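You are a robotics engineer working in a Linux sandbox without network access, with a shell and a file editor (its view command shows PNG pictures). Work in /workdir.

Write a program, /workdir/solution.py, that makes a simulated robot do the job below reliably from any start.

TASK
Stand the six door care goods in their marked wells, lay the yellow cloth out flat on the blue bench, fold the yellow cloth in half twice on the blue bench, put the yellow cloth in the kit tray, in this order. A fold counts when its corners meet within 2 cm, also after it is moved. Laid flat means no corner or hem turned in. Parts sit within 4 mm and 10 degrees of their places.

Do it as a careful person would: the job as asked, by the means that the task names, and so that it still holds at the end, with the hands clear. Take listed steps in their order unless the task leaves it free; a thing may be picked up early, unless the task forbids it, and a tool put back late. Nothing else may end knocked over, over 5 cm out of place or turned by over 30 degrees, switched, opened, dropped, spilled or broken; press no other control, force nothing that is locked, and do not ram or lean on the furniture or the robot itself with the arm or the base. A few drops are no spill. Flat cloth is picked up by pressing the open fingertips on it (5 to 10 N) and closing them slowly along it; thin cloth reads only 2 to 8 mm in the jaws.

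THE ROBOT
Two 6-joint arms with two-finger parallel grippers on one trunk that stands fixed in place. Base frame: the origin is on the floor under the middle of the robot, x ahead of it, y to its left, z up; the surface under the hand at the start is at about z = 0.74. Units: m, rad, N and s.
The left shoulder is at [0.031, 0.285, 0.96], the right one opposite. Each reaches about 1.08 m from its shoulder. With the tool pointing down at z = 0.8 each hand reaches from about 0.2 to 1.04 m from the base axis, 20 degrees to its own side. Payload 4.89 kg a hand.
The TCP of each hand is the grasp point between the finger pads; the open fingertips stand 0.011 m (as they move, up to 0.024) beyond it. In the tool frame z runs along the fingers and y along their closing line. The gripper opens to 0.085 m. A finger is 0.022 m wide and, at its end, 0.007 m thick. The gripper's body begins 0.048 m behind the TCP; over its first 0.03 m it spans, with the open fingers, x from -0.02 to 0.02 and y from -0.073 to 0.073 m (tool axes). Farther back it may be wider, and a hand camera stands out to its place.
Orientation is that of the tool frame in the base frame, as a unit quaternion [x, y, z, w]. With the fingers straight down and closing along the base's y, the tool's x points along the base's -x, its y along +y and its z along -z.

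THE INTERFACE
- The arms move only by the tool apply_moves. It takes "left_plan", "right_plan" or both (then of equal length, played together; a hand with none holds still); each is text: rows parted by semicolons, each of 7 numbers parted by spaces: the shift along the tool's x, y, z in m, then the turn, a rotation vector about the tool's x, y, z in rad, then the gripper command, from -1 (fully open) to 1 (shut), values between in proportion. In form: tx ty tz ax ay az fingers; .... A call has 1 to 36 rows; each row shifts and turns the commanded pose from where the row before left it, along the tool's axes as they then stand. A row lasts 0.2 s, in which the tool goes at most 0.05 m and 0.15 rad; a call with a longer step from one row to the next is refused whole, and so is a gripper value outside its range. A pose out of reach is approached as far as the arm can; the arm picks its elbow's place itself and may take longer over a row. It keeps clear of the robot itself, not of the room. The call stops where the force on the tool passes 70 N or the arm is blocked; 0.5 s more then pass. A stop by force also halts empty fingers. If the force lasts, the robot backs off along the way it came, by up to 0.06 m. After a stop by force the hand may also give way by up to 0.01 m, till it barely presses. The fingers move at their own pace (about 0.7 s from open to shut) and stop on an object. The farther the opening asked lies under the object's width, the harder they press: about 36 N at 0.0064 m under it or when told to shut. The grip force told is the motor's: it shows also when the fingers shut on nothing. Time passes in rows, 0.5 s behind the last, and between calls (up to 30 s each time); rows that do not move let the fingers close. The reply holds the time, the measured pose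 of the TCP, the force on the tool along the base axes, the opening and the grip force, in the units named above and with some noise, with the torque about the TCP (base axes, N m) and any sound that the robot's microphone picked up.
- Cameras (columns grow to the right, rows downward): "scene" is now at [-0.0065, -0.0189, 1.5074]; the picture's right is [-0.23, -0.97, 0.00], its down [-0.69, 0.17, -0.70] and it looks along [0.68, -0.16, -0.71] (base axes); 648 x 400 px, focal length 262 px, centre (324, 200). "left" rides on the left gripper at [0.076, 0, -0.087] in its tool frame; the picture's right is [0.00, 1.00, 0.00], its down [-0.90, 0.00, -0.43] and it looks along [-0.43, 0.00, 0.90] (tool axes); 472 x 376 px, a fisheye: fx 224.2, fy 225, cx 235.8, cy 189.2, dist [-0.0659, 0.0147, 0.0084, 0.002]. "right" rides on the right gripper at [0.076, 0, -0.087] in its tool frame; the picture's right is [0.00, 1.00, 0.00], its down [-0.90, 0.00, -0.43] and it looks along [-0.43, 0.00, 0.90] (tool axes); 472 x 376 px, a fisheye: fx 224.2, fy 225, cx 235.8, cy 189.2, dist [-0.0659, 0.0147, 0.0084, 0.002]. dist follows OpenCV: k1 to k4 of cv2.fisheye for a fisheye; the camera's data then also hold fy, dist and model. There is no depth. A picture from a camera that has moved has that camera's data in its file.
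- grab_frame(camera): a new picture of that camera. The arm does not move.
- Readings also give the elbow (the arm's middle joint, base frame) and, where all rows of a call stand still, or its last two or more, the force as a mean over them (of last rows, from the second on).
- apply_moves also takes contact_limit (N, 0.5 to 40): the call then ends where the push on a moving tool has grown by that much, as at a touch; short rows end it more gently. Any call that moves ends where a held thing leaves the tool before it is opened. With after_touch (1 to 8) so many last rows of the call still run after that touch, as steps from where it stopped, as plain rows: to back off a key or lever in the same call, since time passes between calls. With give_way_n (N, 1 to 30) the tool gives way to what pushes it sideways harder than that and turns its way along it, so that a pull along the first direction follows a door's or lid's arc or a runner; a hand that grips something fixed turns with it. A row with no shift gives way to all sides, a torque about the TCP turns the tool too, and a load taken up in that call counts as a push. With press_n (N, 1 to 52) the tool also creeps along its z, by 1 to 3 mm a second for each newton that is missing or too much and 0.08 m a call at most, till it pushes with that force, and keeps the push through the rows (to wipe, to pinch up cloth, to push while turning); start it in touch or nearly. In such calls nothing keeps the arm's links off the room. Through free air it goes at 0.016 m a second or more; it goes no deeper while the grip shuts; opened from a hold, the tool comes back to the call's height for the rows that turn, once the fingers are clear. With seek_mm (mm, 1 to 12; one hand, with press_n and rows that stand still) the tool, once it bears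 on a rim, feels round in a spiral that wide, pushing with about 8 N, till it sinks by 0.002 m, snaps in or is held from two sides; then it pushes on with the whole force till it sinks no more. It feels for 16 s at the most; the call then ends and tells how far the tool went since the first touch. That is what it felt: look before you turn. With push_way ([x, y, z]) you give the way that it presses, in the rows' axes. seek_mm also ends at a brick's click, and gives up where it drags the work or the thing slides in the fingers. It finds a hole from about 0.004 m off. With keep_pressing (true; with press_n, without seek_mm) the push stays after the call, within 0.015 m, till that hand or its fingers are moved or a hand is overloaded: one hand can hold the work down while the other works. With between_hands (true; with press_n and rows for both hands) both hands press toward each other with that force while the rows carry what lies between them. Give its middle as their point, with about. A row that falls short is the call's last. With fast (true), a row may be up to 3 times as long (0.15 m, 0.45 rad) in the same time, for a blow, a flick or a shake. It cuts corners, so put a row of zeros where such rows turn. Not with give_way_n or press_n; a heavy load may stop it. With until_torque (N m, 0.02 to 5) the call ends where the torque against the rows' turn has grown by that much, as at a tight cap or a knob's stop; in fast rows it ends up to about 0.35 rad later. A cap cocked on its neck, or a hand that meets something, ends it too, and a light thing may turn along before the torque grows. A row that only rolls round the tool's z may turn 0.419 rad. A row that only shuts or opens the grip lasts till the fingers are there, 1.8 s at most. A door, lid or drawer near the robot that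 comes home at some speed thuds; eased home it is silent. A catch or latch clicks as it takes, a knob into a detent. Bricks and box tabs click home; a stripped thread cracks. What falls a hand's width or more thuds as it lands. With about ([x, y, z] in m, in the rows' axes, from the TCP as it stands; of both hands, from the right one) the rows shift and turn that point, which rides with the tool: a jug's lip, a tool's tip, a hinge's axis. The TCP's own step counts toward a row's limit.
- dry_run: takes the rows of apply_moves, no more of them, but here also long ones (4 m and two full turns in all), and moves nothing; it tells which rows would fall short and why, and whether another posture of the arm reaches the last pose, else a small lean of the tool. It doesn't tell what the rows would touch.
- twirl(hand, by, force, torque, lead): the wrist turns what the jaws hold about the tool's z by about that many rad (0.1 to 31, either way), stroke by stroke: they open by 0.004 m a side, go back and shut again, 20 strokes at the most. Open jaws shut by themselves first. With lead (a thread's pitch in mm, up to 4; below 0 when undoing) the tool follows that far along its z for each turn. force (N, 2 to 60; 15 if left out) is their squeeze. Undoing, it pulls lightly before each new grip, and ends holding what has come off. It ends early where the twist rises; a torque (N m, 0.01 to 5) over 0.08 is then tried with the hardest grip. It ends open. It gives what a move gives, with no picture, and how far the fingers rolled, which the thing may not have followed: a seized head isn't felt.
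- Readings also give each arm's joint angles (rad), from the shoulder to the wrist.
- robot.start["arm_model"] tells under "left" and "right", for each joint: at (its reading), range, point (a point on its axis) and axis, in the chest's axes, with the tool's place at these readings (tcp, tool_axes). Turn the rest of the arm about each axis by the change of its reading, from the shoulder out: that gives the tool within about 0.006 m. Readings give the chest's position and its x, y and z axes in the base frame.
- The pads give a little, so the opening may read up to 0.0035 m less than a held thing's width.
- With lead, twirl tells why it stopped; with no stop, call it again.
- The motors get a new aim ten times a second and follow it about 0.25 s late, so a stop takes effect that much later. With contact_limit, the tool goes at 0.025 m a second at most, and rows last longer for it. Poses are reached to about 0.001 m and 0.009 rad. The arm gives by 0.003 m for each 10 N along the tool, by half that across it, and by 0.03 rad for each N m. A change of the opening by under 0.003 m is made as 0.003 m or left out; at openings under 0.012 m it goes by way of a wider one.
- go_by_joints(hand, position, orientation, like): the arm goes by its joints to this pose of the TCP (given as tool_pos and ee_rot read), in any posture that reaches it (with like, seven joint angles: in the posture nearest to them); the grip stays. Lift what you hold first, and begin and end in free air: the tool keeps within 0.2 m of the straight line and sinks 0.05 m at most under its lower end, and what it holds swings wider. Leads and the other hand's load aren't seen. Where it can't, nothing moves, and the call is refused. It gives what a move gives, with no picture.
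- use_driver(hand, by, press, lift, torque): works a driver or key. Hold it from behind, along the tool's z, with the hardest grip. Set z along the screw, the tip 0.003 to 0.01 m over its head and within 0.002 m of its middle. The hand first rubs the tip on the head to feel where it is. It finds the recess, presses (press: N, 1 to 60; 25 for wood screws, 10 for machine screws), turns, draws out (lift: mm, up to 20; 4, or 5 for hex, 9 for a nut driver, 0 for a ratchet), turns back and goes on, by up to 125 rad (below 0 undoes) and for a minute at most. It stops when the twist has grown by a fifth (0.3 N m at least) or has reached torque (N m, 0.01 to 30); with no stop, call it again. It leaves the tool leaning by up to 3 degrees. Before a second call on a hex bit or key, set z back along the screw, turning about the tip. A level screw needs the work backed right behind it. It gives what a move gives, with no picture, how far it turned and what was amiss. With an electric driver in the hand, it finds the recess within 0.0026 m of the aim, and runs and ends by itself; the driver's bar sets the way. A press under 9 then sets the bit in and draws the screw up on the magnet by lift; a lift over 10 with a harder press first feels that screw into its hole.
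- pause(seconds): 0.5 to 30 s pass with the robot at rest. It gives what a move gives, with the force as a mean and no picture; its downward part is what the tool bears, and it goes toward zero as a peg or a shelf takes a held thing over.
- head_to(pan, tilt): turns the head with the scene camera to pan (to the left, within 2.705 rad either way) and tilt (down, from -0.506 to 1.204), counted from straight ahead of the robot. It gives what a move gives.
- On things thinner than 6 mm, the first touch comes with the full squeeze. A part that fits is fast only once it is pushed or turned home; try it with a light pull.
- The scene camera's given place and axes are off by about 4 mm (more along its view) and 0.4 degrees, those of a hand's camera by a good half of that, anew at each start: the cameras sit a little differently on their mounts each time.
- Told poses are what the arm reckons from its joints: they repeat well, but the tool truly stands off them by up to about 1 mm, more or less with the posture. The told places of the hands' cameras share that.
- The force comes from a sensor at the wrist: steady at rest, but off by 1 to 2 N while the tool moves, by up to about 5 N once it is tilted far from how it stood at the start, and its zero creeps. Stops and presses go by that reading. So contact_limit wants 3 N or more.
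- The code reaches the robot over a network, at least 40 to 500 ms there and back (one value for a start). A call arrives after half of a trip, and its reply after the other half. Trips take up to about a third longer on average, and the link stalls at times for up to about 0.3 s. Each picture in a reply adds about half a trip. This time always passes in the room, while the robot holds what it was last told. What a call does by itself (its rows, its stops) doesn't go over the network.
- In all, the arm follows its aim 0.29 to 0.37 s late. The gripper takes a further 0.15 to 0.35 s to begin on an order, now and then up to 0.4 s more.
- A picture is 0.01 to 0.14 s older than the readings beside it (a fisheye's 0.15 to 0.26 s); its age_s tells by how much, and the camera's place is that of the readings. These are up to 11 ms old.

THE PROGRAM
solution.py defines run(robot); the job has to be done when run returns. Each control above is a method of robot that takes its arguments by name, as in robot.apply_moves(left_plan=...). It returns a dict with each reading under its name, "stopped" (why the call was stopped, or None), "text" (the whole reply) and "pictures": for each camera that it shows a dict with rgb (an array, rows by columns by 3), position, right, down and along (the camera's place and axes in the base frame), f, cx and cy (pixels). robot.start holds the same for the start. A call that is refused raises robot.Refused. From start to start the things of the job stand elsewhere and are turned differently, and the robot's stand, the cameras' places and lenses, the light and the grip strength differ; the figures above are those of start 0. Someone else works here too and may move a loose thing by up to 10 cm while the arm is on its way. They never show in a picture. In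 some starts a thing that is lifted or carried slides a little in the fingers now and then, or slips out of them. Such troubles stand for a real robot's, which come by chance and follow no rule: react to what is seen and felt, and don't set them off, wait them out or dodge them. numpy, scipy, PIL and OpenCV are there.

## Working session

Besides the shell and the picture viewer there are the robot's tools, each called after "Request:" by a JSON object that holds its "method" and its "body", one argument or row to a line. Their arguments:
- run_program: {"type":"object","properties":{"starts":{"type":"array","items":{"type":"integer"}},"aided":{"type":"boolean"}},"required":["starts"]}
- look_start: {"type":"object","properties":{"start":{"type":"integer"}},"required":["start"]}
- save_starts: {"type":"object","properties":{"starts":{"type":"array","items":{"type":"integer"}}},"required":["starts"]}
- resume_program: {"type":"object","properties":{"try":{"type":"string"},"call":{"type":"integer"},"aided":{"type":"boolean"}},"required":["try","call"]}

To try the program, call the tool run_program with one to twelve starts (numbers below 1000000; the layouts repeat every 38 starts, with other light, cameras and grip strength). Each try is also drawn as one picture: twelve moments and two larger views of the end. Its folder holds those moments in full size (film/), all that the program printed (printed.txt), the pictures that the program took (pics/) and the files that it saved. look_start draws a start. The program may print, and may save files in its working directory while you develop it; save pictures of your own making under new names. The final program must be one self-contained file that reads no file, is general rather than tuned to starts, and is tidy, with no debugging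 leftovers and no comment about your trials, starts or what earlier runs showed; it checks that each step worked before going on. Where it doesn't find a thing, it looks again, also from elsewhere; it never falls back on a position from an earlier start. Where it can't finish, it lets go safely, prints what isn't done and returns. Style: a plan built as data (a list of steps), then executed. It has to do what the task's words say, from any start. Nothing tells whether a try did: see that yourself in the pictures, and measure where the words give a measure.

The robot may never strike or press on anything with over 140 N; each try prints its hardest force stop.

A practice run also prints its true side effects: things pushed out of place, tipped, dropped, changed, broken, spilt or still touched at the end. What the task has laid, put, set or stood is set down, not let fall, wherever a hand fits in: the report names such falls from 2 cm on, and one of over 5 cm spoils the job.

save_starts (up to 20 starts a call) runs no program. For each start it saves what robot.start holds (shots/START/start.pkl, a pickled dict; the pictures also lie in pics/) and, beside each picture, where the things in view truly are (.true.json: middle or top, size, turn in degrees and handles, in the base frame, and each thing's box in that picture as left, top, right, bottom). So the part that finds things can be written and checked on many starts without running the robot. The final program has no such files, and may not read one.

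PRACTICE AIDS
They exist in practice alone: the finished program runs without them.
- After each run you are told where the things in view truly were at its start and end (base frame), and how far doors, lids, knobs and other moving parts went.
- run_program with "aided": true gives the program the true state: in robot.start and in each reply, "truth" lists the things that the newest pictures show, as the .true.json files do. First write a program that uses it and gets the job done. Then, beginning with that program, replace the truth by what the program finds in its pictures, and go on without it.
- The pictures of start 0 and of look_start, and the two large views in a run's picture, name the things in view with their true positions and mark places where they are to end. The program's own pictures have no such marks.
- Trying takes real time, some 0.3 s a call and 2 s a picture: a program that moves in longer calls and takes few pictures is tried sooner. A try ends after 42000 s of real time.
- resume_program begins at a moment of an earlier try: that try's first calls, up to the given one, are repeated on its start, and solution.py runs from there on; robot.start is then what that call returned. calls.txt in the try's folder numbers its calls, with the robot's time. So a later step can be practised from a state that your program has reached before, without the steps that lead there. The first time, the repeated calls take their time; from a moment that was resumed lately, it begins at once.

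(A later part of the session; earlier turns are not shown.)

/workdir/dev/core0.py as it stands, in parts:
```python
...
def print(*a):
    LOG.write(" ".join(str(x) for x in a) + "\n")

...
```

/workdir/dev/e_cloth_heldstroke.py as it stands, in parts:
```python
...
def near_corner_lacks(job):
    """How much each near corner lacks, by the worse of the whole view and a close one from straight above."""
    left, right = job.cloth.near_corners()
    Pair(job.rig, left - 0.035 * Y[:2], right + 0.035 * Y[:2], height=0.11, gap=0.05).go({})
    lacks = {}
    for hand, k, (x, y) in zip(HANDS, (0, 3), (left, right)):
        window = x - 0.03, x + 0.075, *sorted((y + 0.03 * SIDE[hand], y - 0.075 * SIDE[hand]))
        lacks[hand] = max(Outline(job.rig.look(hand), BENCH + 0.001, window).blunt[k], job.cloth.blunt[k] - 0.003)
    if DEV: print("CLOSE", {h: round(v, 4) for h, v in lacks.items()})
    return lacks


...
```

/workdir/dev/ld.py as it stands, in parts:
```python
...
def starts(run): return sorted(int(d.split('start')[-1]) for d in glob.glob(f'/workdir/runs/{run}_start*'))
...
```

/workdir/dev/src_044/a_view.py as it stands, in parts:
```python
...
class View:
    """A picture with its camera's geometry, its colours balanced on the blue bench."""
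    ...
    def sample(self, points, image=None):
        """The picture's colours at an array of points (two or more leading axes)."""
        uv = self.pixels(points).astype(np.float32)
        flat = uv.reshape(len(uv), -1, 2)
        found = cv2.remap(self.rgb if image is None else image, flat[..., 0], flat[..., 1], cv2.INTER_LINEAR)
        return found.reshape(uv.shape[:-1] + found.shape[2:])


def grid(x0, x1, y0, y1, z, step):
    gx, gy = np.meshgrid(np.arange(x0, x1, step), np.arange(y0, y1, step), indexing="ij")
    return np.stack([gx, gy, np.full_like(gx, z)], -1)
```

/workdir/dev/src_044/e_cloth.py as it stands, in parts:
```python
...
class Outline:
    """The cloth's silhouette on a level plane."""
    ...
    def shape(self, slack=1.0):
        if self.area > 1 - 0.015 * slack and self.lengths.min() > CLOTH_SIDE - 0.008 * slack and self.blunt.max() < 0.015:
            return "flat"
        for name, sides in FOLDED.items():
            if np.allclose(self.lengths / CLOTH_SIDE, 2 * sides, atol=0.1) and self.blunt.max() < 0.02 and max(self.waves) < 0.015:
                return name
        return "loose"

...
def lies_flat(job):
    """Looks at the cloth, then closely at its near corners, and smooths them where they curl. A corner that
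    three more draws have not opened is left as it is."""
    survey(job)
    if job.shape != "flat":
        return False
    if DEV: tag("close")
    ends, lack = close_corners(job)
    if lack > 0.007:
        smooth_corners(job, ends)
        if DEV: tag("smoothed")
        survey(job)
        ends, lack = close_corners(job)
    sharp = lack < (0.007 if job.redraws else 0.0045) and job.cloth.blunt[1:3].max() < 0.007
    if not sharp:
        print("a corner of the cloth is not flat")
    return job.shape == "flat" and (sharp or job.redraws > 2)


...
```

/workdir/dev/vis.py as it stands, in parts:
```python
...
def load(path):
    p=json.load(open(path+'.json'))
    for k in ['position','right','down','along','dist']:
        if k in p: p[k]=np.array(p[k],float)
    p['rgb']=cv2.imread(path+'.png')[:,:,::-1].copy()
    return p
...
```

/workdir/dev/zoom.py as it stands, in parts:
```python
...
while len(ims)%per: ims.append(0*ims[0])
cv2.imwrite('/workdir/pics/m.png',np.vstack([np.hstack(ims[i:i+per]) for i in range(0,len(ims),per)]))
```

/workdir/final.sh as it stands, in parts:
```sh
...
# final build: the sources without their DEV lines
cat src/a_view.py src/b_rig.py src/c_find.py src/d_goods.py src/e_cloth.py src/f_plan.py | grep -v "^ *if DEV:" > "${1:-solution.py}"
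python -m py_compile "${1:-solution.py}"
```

```bash
cd /workdir; ls runs/044_start112; ls runs/044_start112/pics | grep png | tr '\n' ' '; cat runs/044_start112/pics/$(ls runs/044_start112/pics | grep json | tail -1); diff solution.py runs/044_start112/solution.py && echo same; for s in $(seq 112 123); do echo $s $(ls runs/044_start$s/pics | grep -c png); done
```

```text
calls.txt
film
film.png
pics
printed.txt
solution.py
000_left.png 000_right.png 000_scene.png 003_right.png 007_right.png 011_right.png 014_right.png 019_right.png 024_left.png 028_left.png 032_left.png 035_left.png 039_left.png 043_left.png 047_right.png 051_right.png 054_right.png 059_left.png 075_right.png 084_right.png 104_right.png 107_right.png 111_right.png 116_left.png 131_right.png 139_right.png 149_right.png 152_right.png 156_right.png 160_left.png 174_right.png 182_right.png 192_right.png 195_right.png 199_right.png 203_left.png 217_right.png 224_right.png 238_right.png 242_right.png 245_right.png 249_left.png 262_right.png 270_right.png 280_right.png 283_right.png 286_right.png 290_left.png 303_right.png 311_right.png 321_right.png 330_right.png 333_right.png 336_right.png 354_right.png 375_right.png 378_left.png 380_right.png 399_left.png 401_right.png 411_right.png 432_right.png 449_left.png 451_right.png 461_right.png 464_right.png 473_right.png 496_right.png {"position": [0.7621, -0.4025, 1.0286], "right": [-1.0, -0.0019, -0.0066], "down": [-0.0046, 0.9047, 0.426], "along": [0.0051, 0.4261, -0.9047], "f": 224.2, "cx": 235.8, "cy": 189.2, "fy": 225.0, "dist": [-0.0659, 0.0147, 0.0084, 0.002], "model": "fisheye", "age_s": 0.221}same
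112 68
113 68
114 67
115 70
116 88
117 70
118 76
119 70
120 70
121 71
122 82
123 76
```

```bash
cd /workdir; export OMP_NUM_THREADS=1; cat > dev/verify.py <<'EOF'
# verify.py RUN starts... : top views of the flat / folded / stowed cloth from the program's own pictures -> pics/m.png
import sys,glob,json,numpy as np,cv2
sys.path.insert(0,'/workdir'); import solution as S
run=sys.argv[1]; rows=[]
for s in sys.argv[2:]:
    seq=[]
    for f in sorted(glob.glob(f'/workdir/runs/{run}_start{s}/pics/*_right.json'),key=lambda f:int(f.split('/')[-1].split('_')[0])):
        p=json.load(open(f)); z=p['position'][2]
        if abs(p['right'][0]+1)>.02 or not (abs(z-1.117)<.006 or abs(z-1.027)<.004): continue
        p['rgb']=cv2.imread(f[:-4]+'png')[...,::-1]; v=S.View(p)
        try: o=S.Outline(v,.743,least=.08)
        except S.Trouble: continue
        seq.append((f.split('/')[-1][:3],o.shape(1.5),v,o))
    names=[q[1] for q in seq]; w=max(i for i,n in enumerate(names) if n=='wide')
    pick=[seq[w-1],seq[w],seq[-2],seq[-1]]; ims=[]
    print(s,' '.join(n[:2] for n in names))
    for k,(n,sh,v,o) in enumerate(pick):
        if k<3: print('    ',n,sh,'area %.3f'%o.area,'sides',(o.lengths*1000).round(),'corner lack',(o.blunt*1000).round(),'near x',o.corners[[0,3],0].round(3))
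        cx,cy=(o.middle if k<3 else (.795,-.33)); h=.175 if k in(0,1,3) else .12
        im=np.clip(v.sample(S.grid(cx-h,cx+h-1e-6,cy-h,cy+h-1e-6,.743 if k<3 else .755,2*h/235)),0,255).astype(np.uint8)[::-1,::-1,::-1].copy()
        cv2.putText(im,f'{s} {sh if k<3 else "end"}',(3,13),0,.45,(255,255,255),1); ims.append(im[:235,:235])
    rows.append(np.hstack(ims))
if len(rows)%2: rows.append(0*rows[0])
cv2.imwrite('/workdir/pics/m.png',np.vstack([np.hstack(rows[i:i+2]) for i in range(0,len(rows),2)]))
EOF
python dev/verify.py 044 $(seq 112 123)
```

```text
112 lo lo fl wi lo qu qu
     375 flat area 0.997 sides [289. 293. 295. 286.] corner lack [4. 4. 2. 5.] near x [0.608 0.603]
     411 wide area 0.510 sides [146. 297. 146. 294.] corner lack [3. 3. 2. 2.] near x [0.6   0.599]
     461 quarter area 0.270 sides [151. 150. 154. 148.] corner lack [1. 1. 3. 4.] near x [0.596 0.606]
113 lo lo lo wi lo qu qu
     383 loose area 0.970 sides [287. 290. 288. 282.] corner lack [6. 3. 1. 3.] near x [0.608 0.602]
     418 wide area 0.493 sides [143. 290. 144. 291.] corner lack [3. 3. 2. 2.] near x [0.603 0.6  ]
     468 quarter area 0.257 sides [148. 148. 149. 143.] corner lack [0. 1. 3. 3.] near x [0.601 0.6  ]
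114 lo lo fl wi lo qu qu
     348 flat area 0.990 sides [293. 292. 288. 286.] corner lack [9. 3. 1. 1.] near x [0.602 0.602]
     384 wide area 0.503 sides [146. 294. 144. 292.] corner lack [4. 3. 2. 0.] near x [0.599 0.599]
     433 quarter area 0.264 sides [150. 148. 151. 146.] corner lack [1. 1. 3. 4.] near x [0.599 0.61 ]
115 lo lo fl fl wi lo qu qu
     384 flat area 1.010 sides [292. 291. 293. 293.] corner lack [5. 3. 1. 3.] near x [0.6   0.599]
     420 wide area 0.510 sides [145. 298. 146. 292.] corner lack [3. 3. 1. 0.] near x [0.598 0.601]
     469 quarter area 0.264 sides [151. 146. 150. 150.] corner lack [2. 2. 2. 3.] near x [0.596 0.614]
116 lo lo lo lo lo lo lo lo lo lo fl fl fl fl fl wi lo qu qu
     528 flat area 1.009 sides [292. 290. 294. 293.] corner lack [3. 4. 1. 3.] near x [0.596 0.596]
     563 wide area 0.515 sides [148. 297. 143. 297.] corner lack [3. 4. 2. 1.] near x [0.598 0.598]
     612 quarter area 0.264 sides [150. 147. 150. 148.] corner lack [1. 1. 2. 3.] near x [0.597 0.607]
117 lo lo lo lo lo lo fl wi lo qu qu
     403 flat area 1.030 sides [293. 293. 299. 295.] corner lack [4. 1. 1. 4.] near x [0.605 0.602]
     438 wide area 0.521 sides [147. 301. 147. 297.] corner lack [1. 4. 1. 3.] near x [0.601 0.595]
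     488 quarter area 0.273 sides [151. 150. 154. 149.] corner lack [1. 1. 3. 3.] near x [0.6 0.6]
118 lo lo fl wi lo qu qu
     404 flat area 0.991 sides [289. 293. 296. 282.] corner lack [6. 3. 1. 5.] near x [0.609 0.6  ]
     439 wide area 0.505 sides [144. 295. 146. 292.] corner lack [5. 2. 4. 1.] near x [0.604 0.602]
     489 quarter area 0.266 sides [151. 149. 152. 145.] corner lack [1. 1. 3. 2.] near x [0.599 0.612]
119 lo lo fl lo fl wi lo qu qu
     419 flat area 0.989 sides [290. 291. 291. 285.] corner lack [4. 3. 1. 3.] near x [0.609 0.611]
     457 wide area 0.510 sides [144. 292. 147. 299.] corner lack [2. 3. 5. 7.] near x [0.605 0.598]
     507 quarter area 0.258 sides [146. 147. 150. 146.] corner lack [0. 3. 2. 5.] near x [0.6   0.607]
120 lo lo fl wi lo qu qu
     368 flat area 1.014 sides [293. 296. 297. 288.] corner lack [4. 3. 0. 5.] near x [0.604 0.597]
     404 wide area 0.517 sides [147. 298. 146. 296.] corner lack [0. 3. 2. 1.] near x [0.598 0.595]
     454 quarter area 0.276 sides [154. 150. 154. 152.] corner lack [2. 1. 4. 1.] near x [0.593 0.605]
121 lo lo fl wi lo qu qu
     381 flat area 1.011 sides [292. 294. 296. 289.] corner lack [6. 2. 1. 4.] near x [0.597 0.6  ]
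     416 wide area 0.513 sides [146. 297. 147. 297.] corner lack [3. 3. 1. 3.] near x [0.598 0.594]
     466 quarter area 0.270 sides [151. 149. 151. 149.] corner lack [2. 0. 2. 3.] near x [0.597 0.6  ]
122 lo lo fl wi lo qu qu
     435 flat area 1.013 sides [294. 291. 294. 293.] corner lack [4. 3. 1. 4.] near x [0.6 0.6]
     471 wide area 0.509 sides [145. 295. 146. 296.] corner lack [2. 3. 2. 2.] near x [0.598 0.597]
     520 quarter area 0.265 sides [151. 148. 152. 145.] corner lack [1. 1. 2. 2.] near x [0.596 0.604]
123 lo lo lo fl fl fl fl wi lo qu qu
     420 flat area 1.005 sides [294. 290. 293. 289.] corner lack [2. 0. 1. 4.] near x [0.597 0.6  ]
     457 wide area 0.511 sides [145. 296. 147. 296.] corner lack [1. 3. 2. 1.] near x [0.6   0.598]
     506 quarter area 0.266 sides [152. 150. 150. 147.] corner lack [0. 1. 4. 1.] near x [0.597 0.606]
```

View /workdir/pics/m.png

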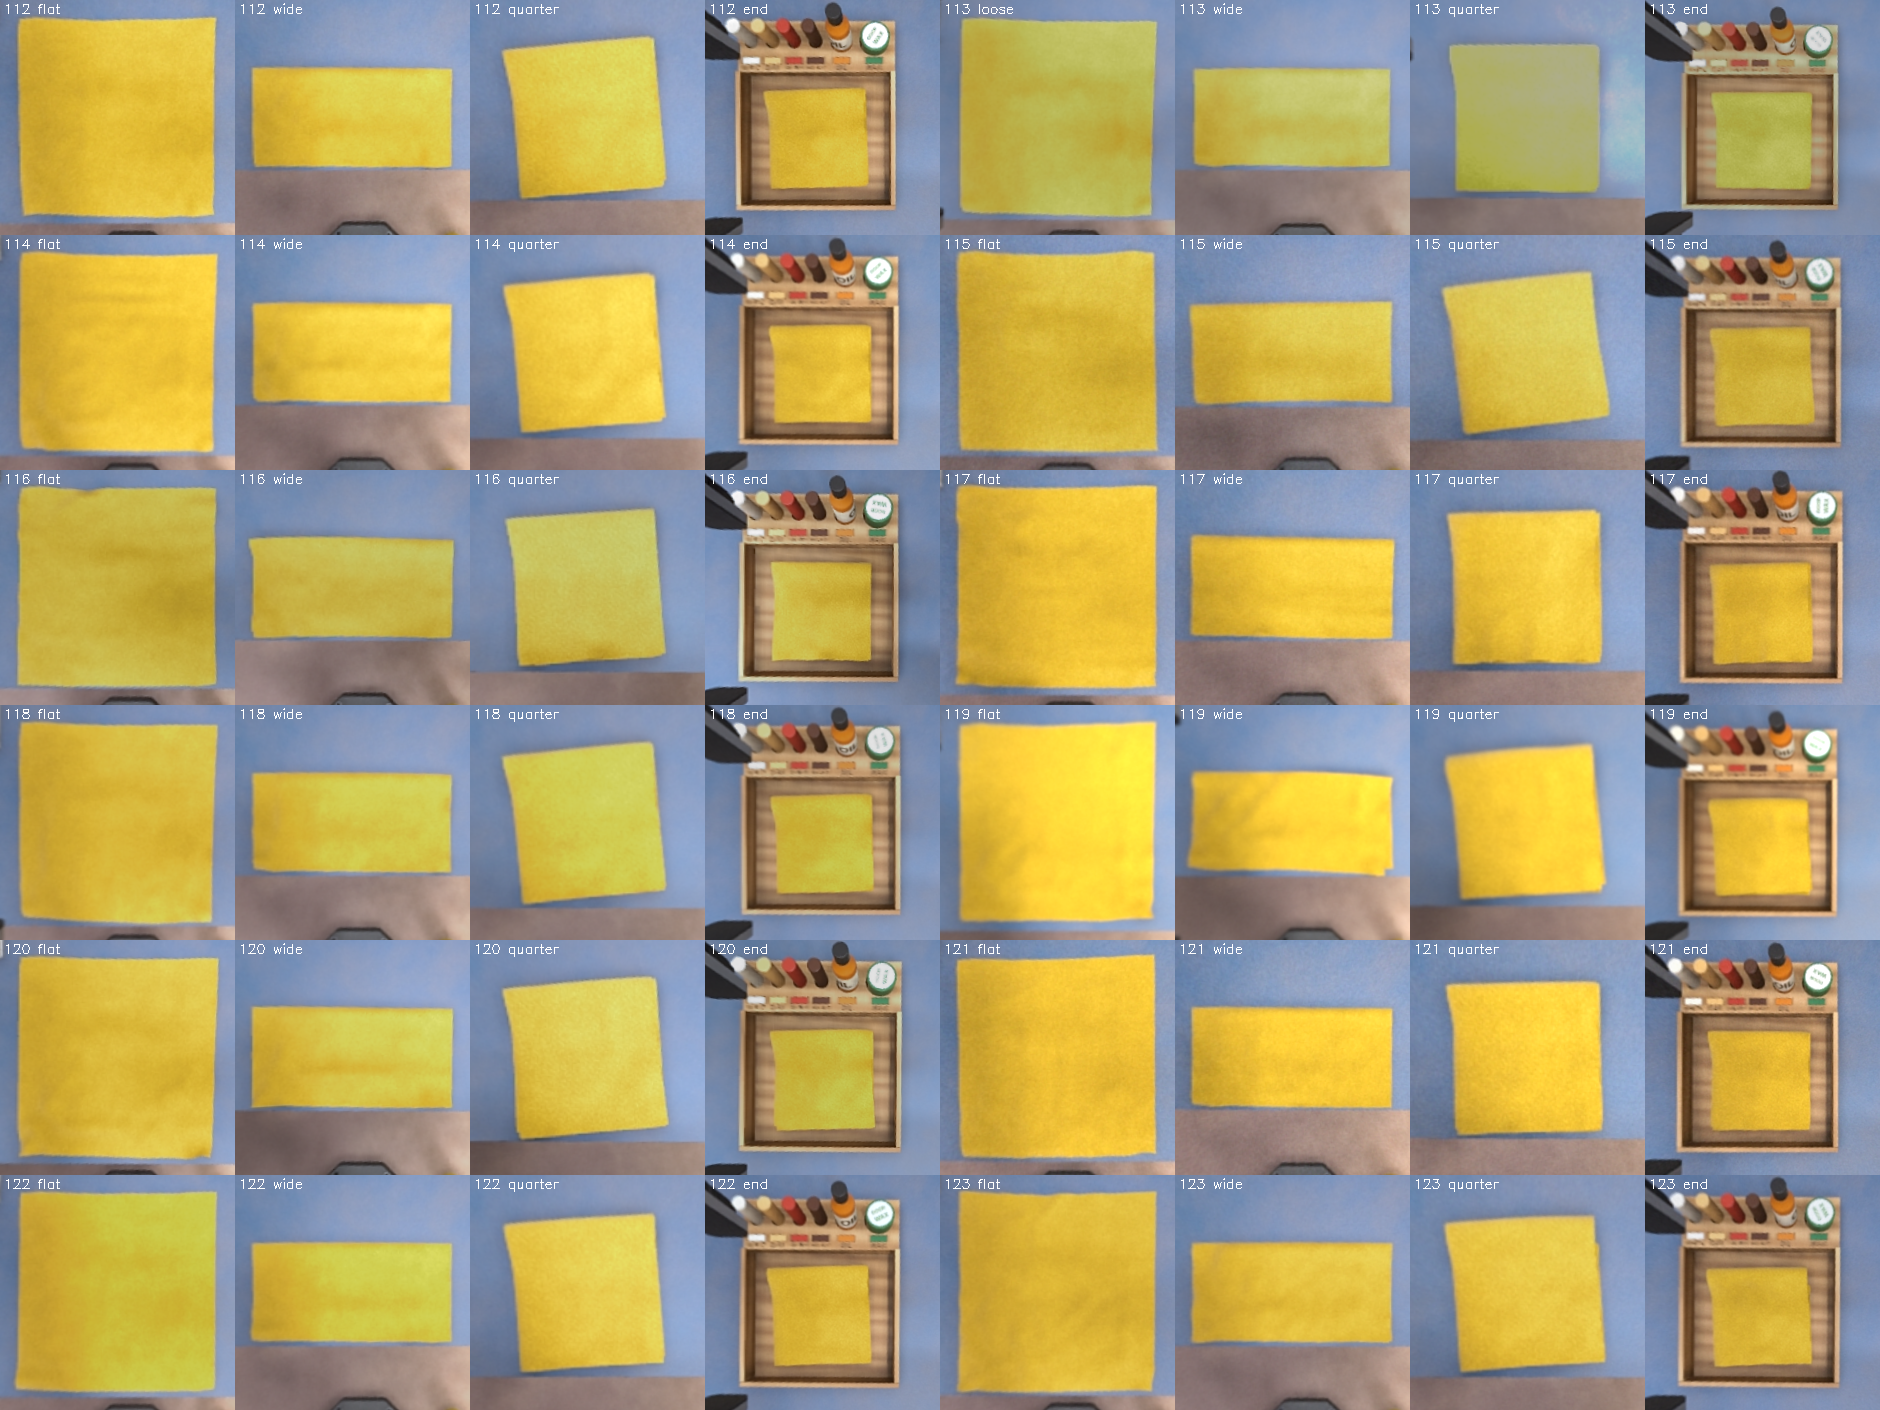

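```bash
cd /workdir; export OMP_NUM_THREADS=1; cat > dev/verify2.py <<'EOF'
# close views of both near corners (and the far hem) at the accepted flat state -> pics/m.png
import sys,glob,json,numpy as np,cv2
sys.path.insert(0,'/workdir'); import solution as S
def view(f):
    p=json.load(open(f)); p['rgb']=cv2.imread(f[:-4]+'png')[...,::-1]; return S.View(p)
ims=[]
for s,n in zip(range(112,124),(375,383,348,384,528,403,404,419,368,381,435,420)):
    fs=sorted(glob.glob(f'/workdir/runs/044_start{s}/pics/*.json')); i=[k for k,f in enumerate(fs) if f.split('/')[-1].startswith(str(n))][0]
    o=S.Outline(view(fs[i]),.741,least=.08); out=[]
    for f,k,sd in zip(fs[i+1:i+3],(0,3),(1,-1)):
        v=view(f); x,y=o.corners[k]
        part=S.Outline(v,.741,(x-.03,x+.075,*sorted((y+.03*sd,y-.075*sd)))); out.append(round(part.blunt[k]*1000))
        cx,cy=x+.02,y-.02*sd; h=.04
        im=np.clip(v.sample(S.grid(cx-h,cx+h,cy-h,cy+h,.741,2*h/230)),0,255).astype(np.uint8)[::-1,::-1,::-1][:228,:228].copy()
        cv2.putText(im,f'{s} {f.split("/")[-1][:-5]}',(3,13),0,.45,(0,0,0),1); ims.append(im)
    print(s,out)
cv2.imwrite('/workdir/pics/m.png',np.vstack([np.hstack(ims[i:i+8]) for i in range(0,24,8)]))
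im=cv2.imread('/workdir/runs/044_start116/pics/528_right.png'); cv2.imwrite('/workdir/pics/n.png',cv2.resize(im[20:240,120:360],None,fx=3,fy=3,interpolation=cv2.INTER_CUBIC))
EOF
python dev/verify2.py | tr '\n' ' '
```

```text
112 [0, 0] 113 [4, 1] 114 [3, 0] 115 [2, 1] 116 [0, 2] 117 [1, 0] 118 [2, 0] 119 [2, 0] 120 [1, 2] 121 [2, 1] 122 [0, 2] 123 [2, 2] 
```

View /workdir/pics/m.png

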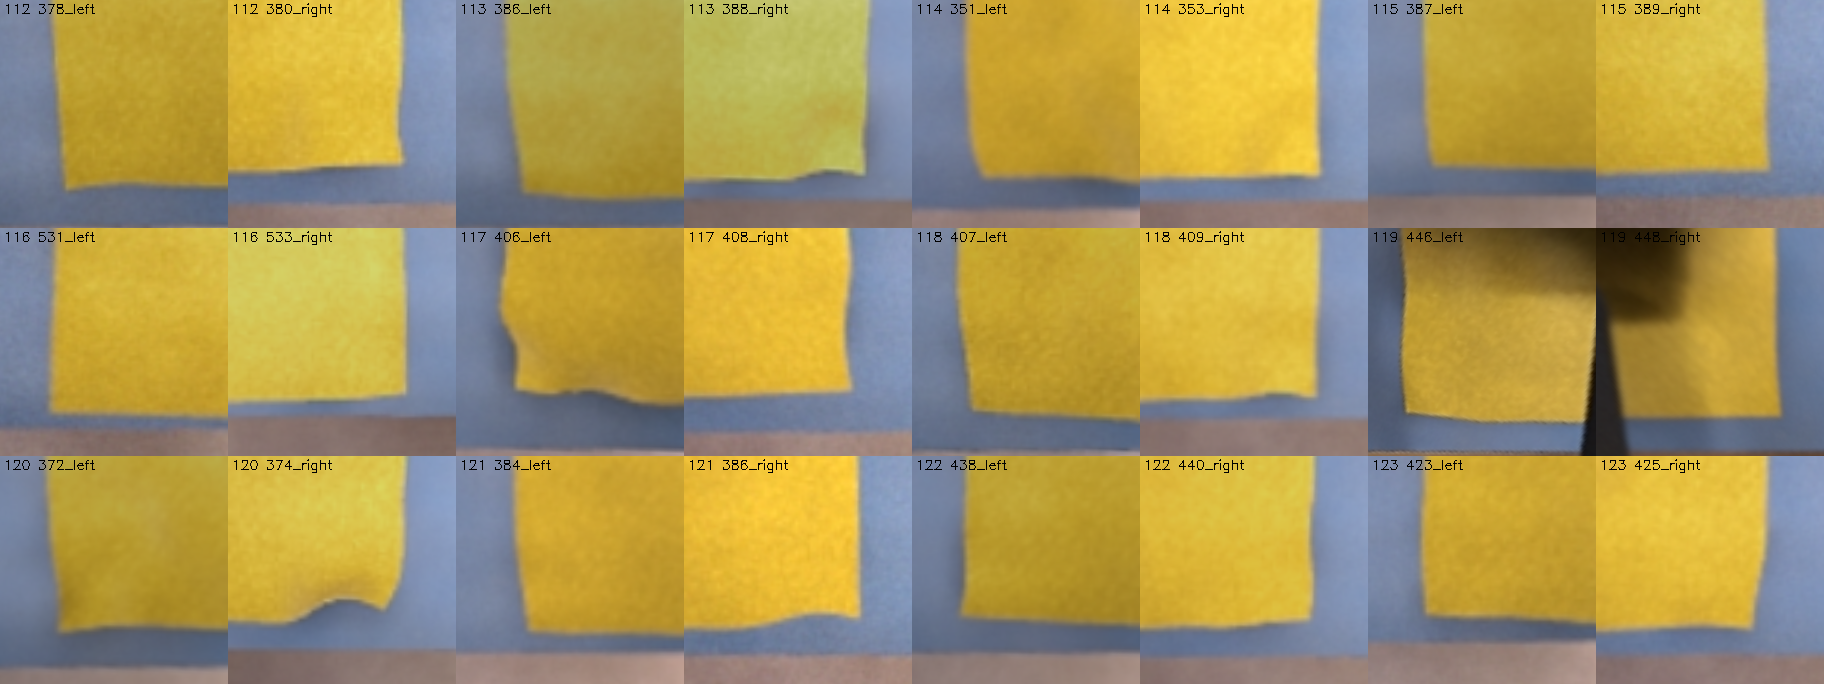

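View /workdir/pics/n.png

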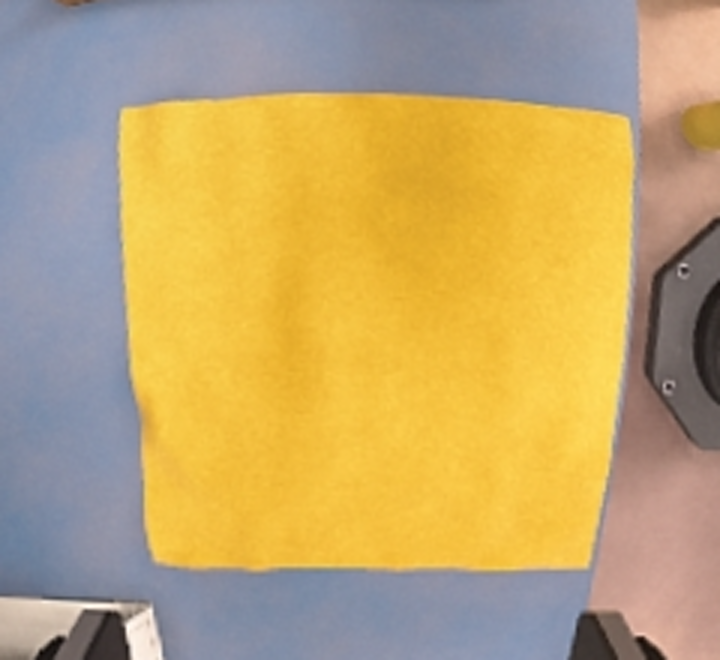

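```bash
cd /workdir; python - <<'EOF'
p='src/e_cloth.py'; s=open(p).read()
old='''    if not sharp:
        print("a corner of the cloth is not flat")
    return job.shape == "flat" and (sharp or job.redraws > 2)
'''
new='''    stuck = job.shape == "flat" and job.redraws > 2
    if not sharp:
        print("Not done well: a corner of the cloth stays turned in" if stuck else "a corner of the cloth is not flat yet")
    return stuck or job.shape == "flat" and sharp
'''
assert old in s
open(p,'w').write(s.replace(old,new))
EOF
./final.sh; diff solution.py runs/044_start112/solution.py
```

```text
1178d1177
<     stuck = job.shape == "flat" and job.redraws > 2
1180,1181c1179,1180
<         print("Not done well: a corner of the cloth stays turned in" if stuck else "a corner of the cloth is not flat yet")
<     return stuck or job.shape == "flat" and sharp
---
>         print("a corner of the cloth is not flat")
>     return job.shape == "flat" and (sharp or job.redraws > 2)
```

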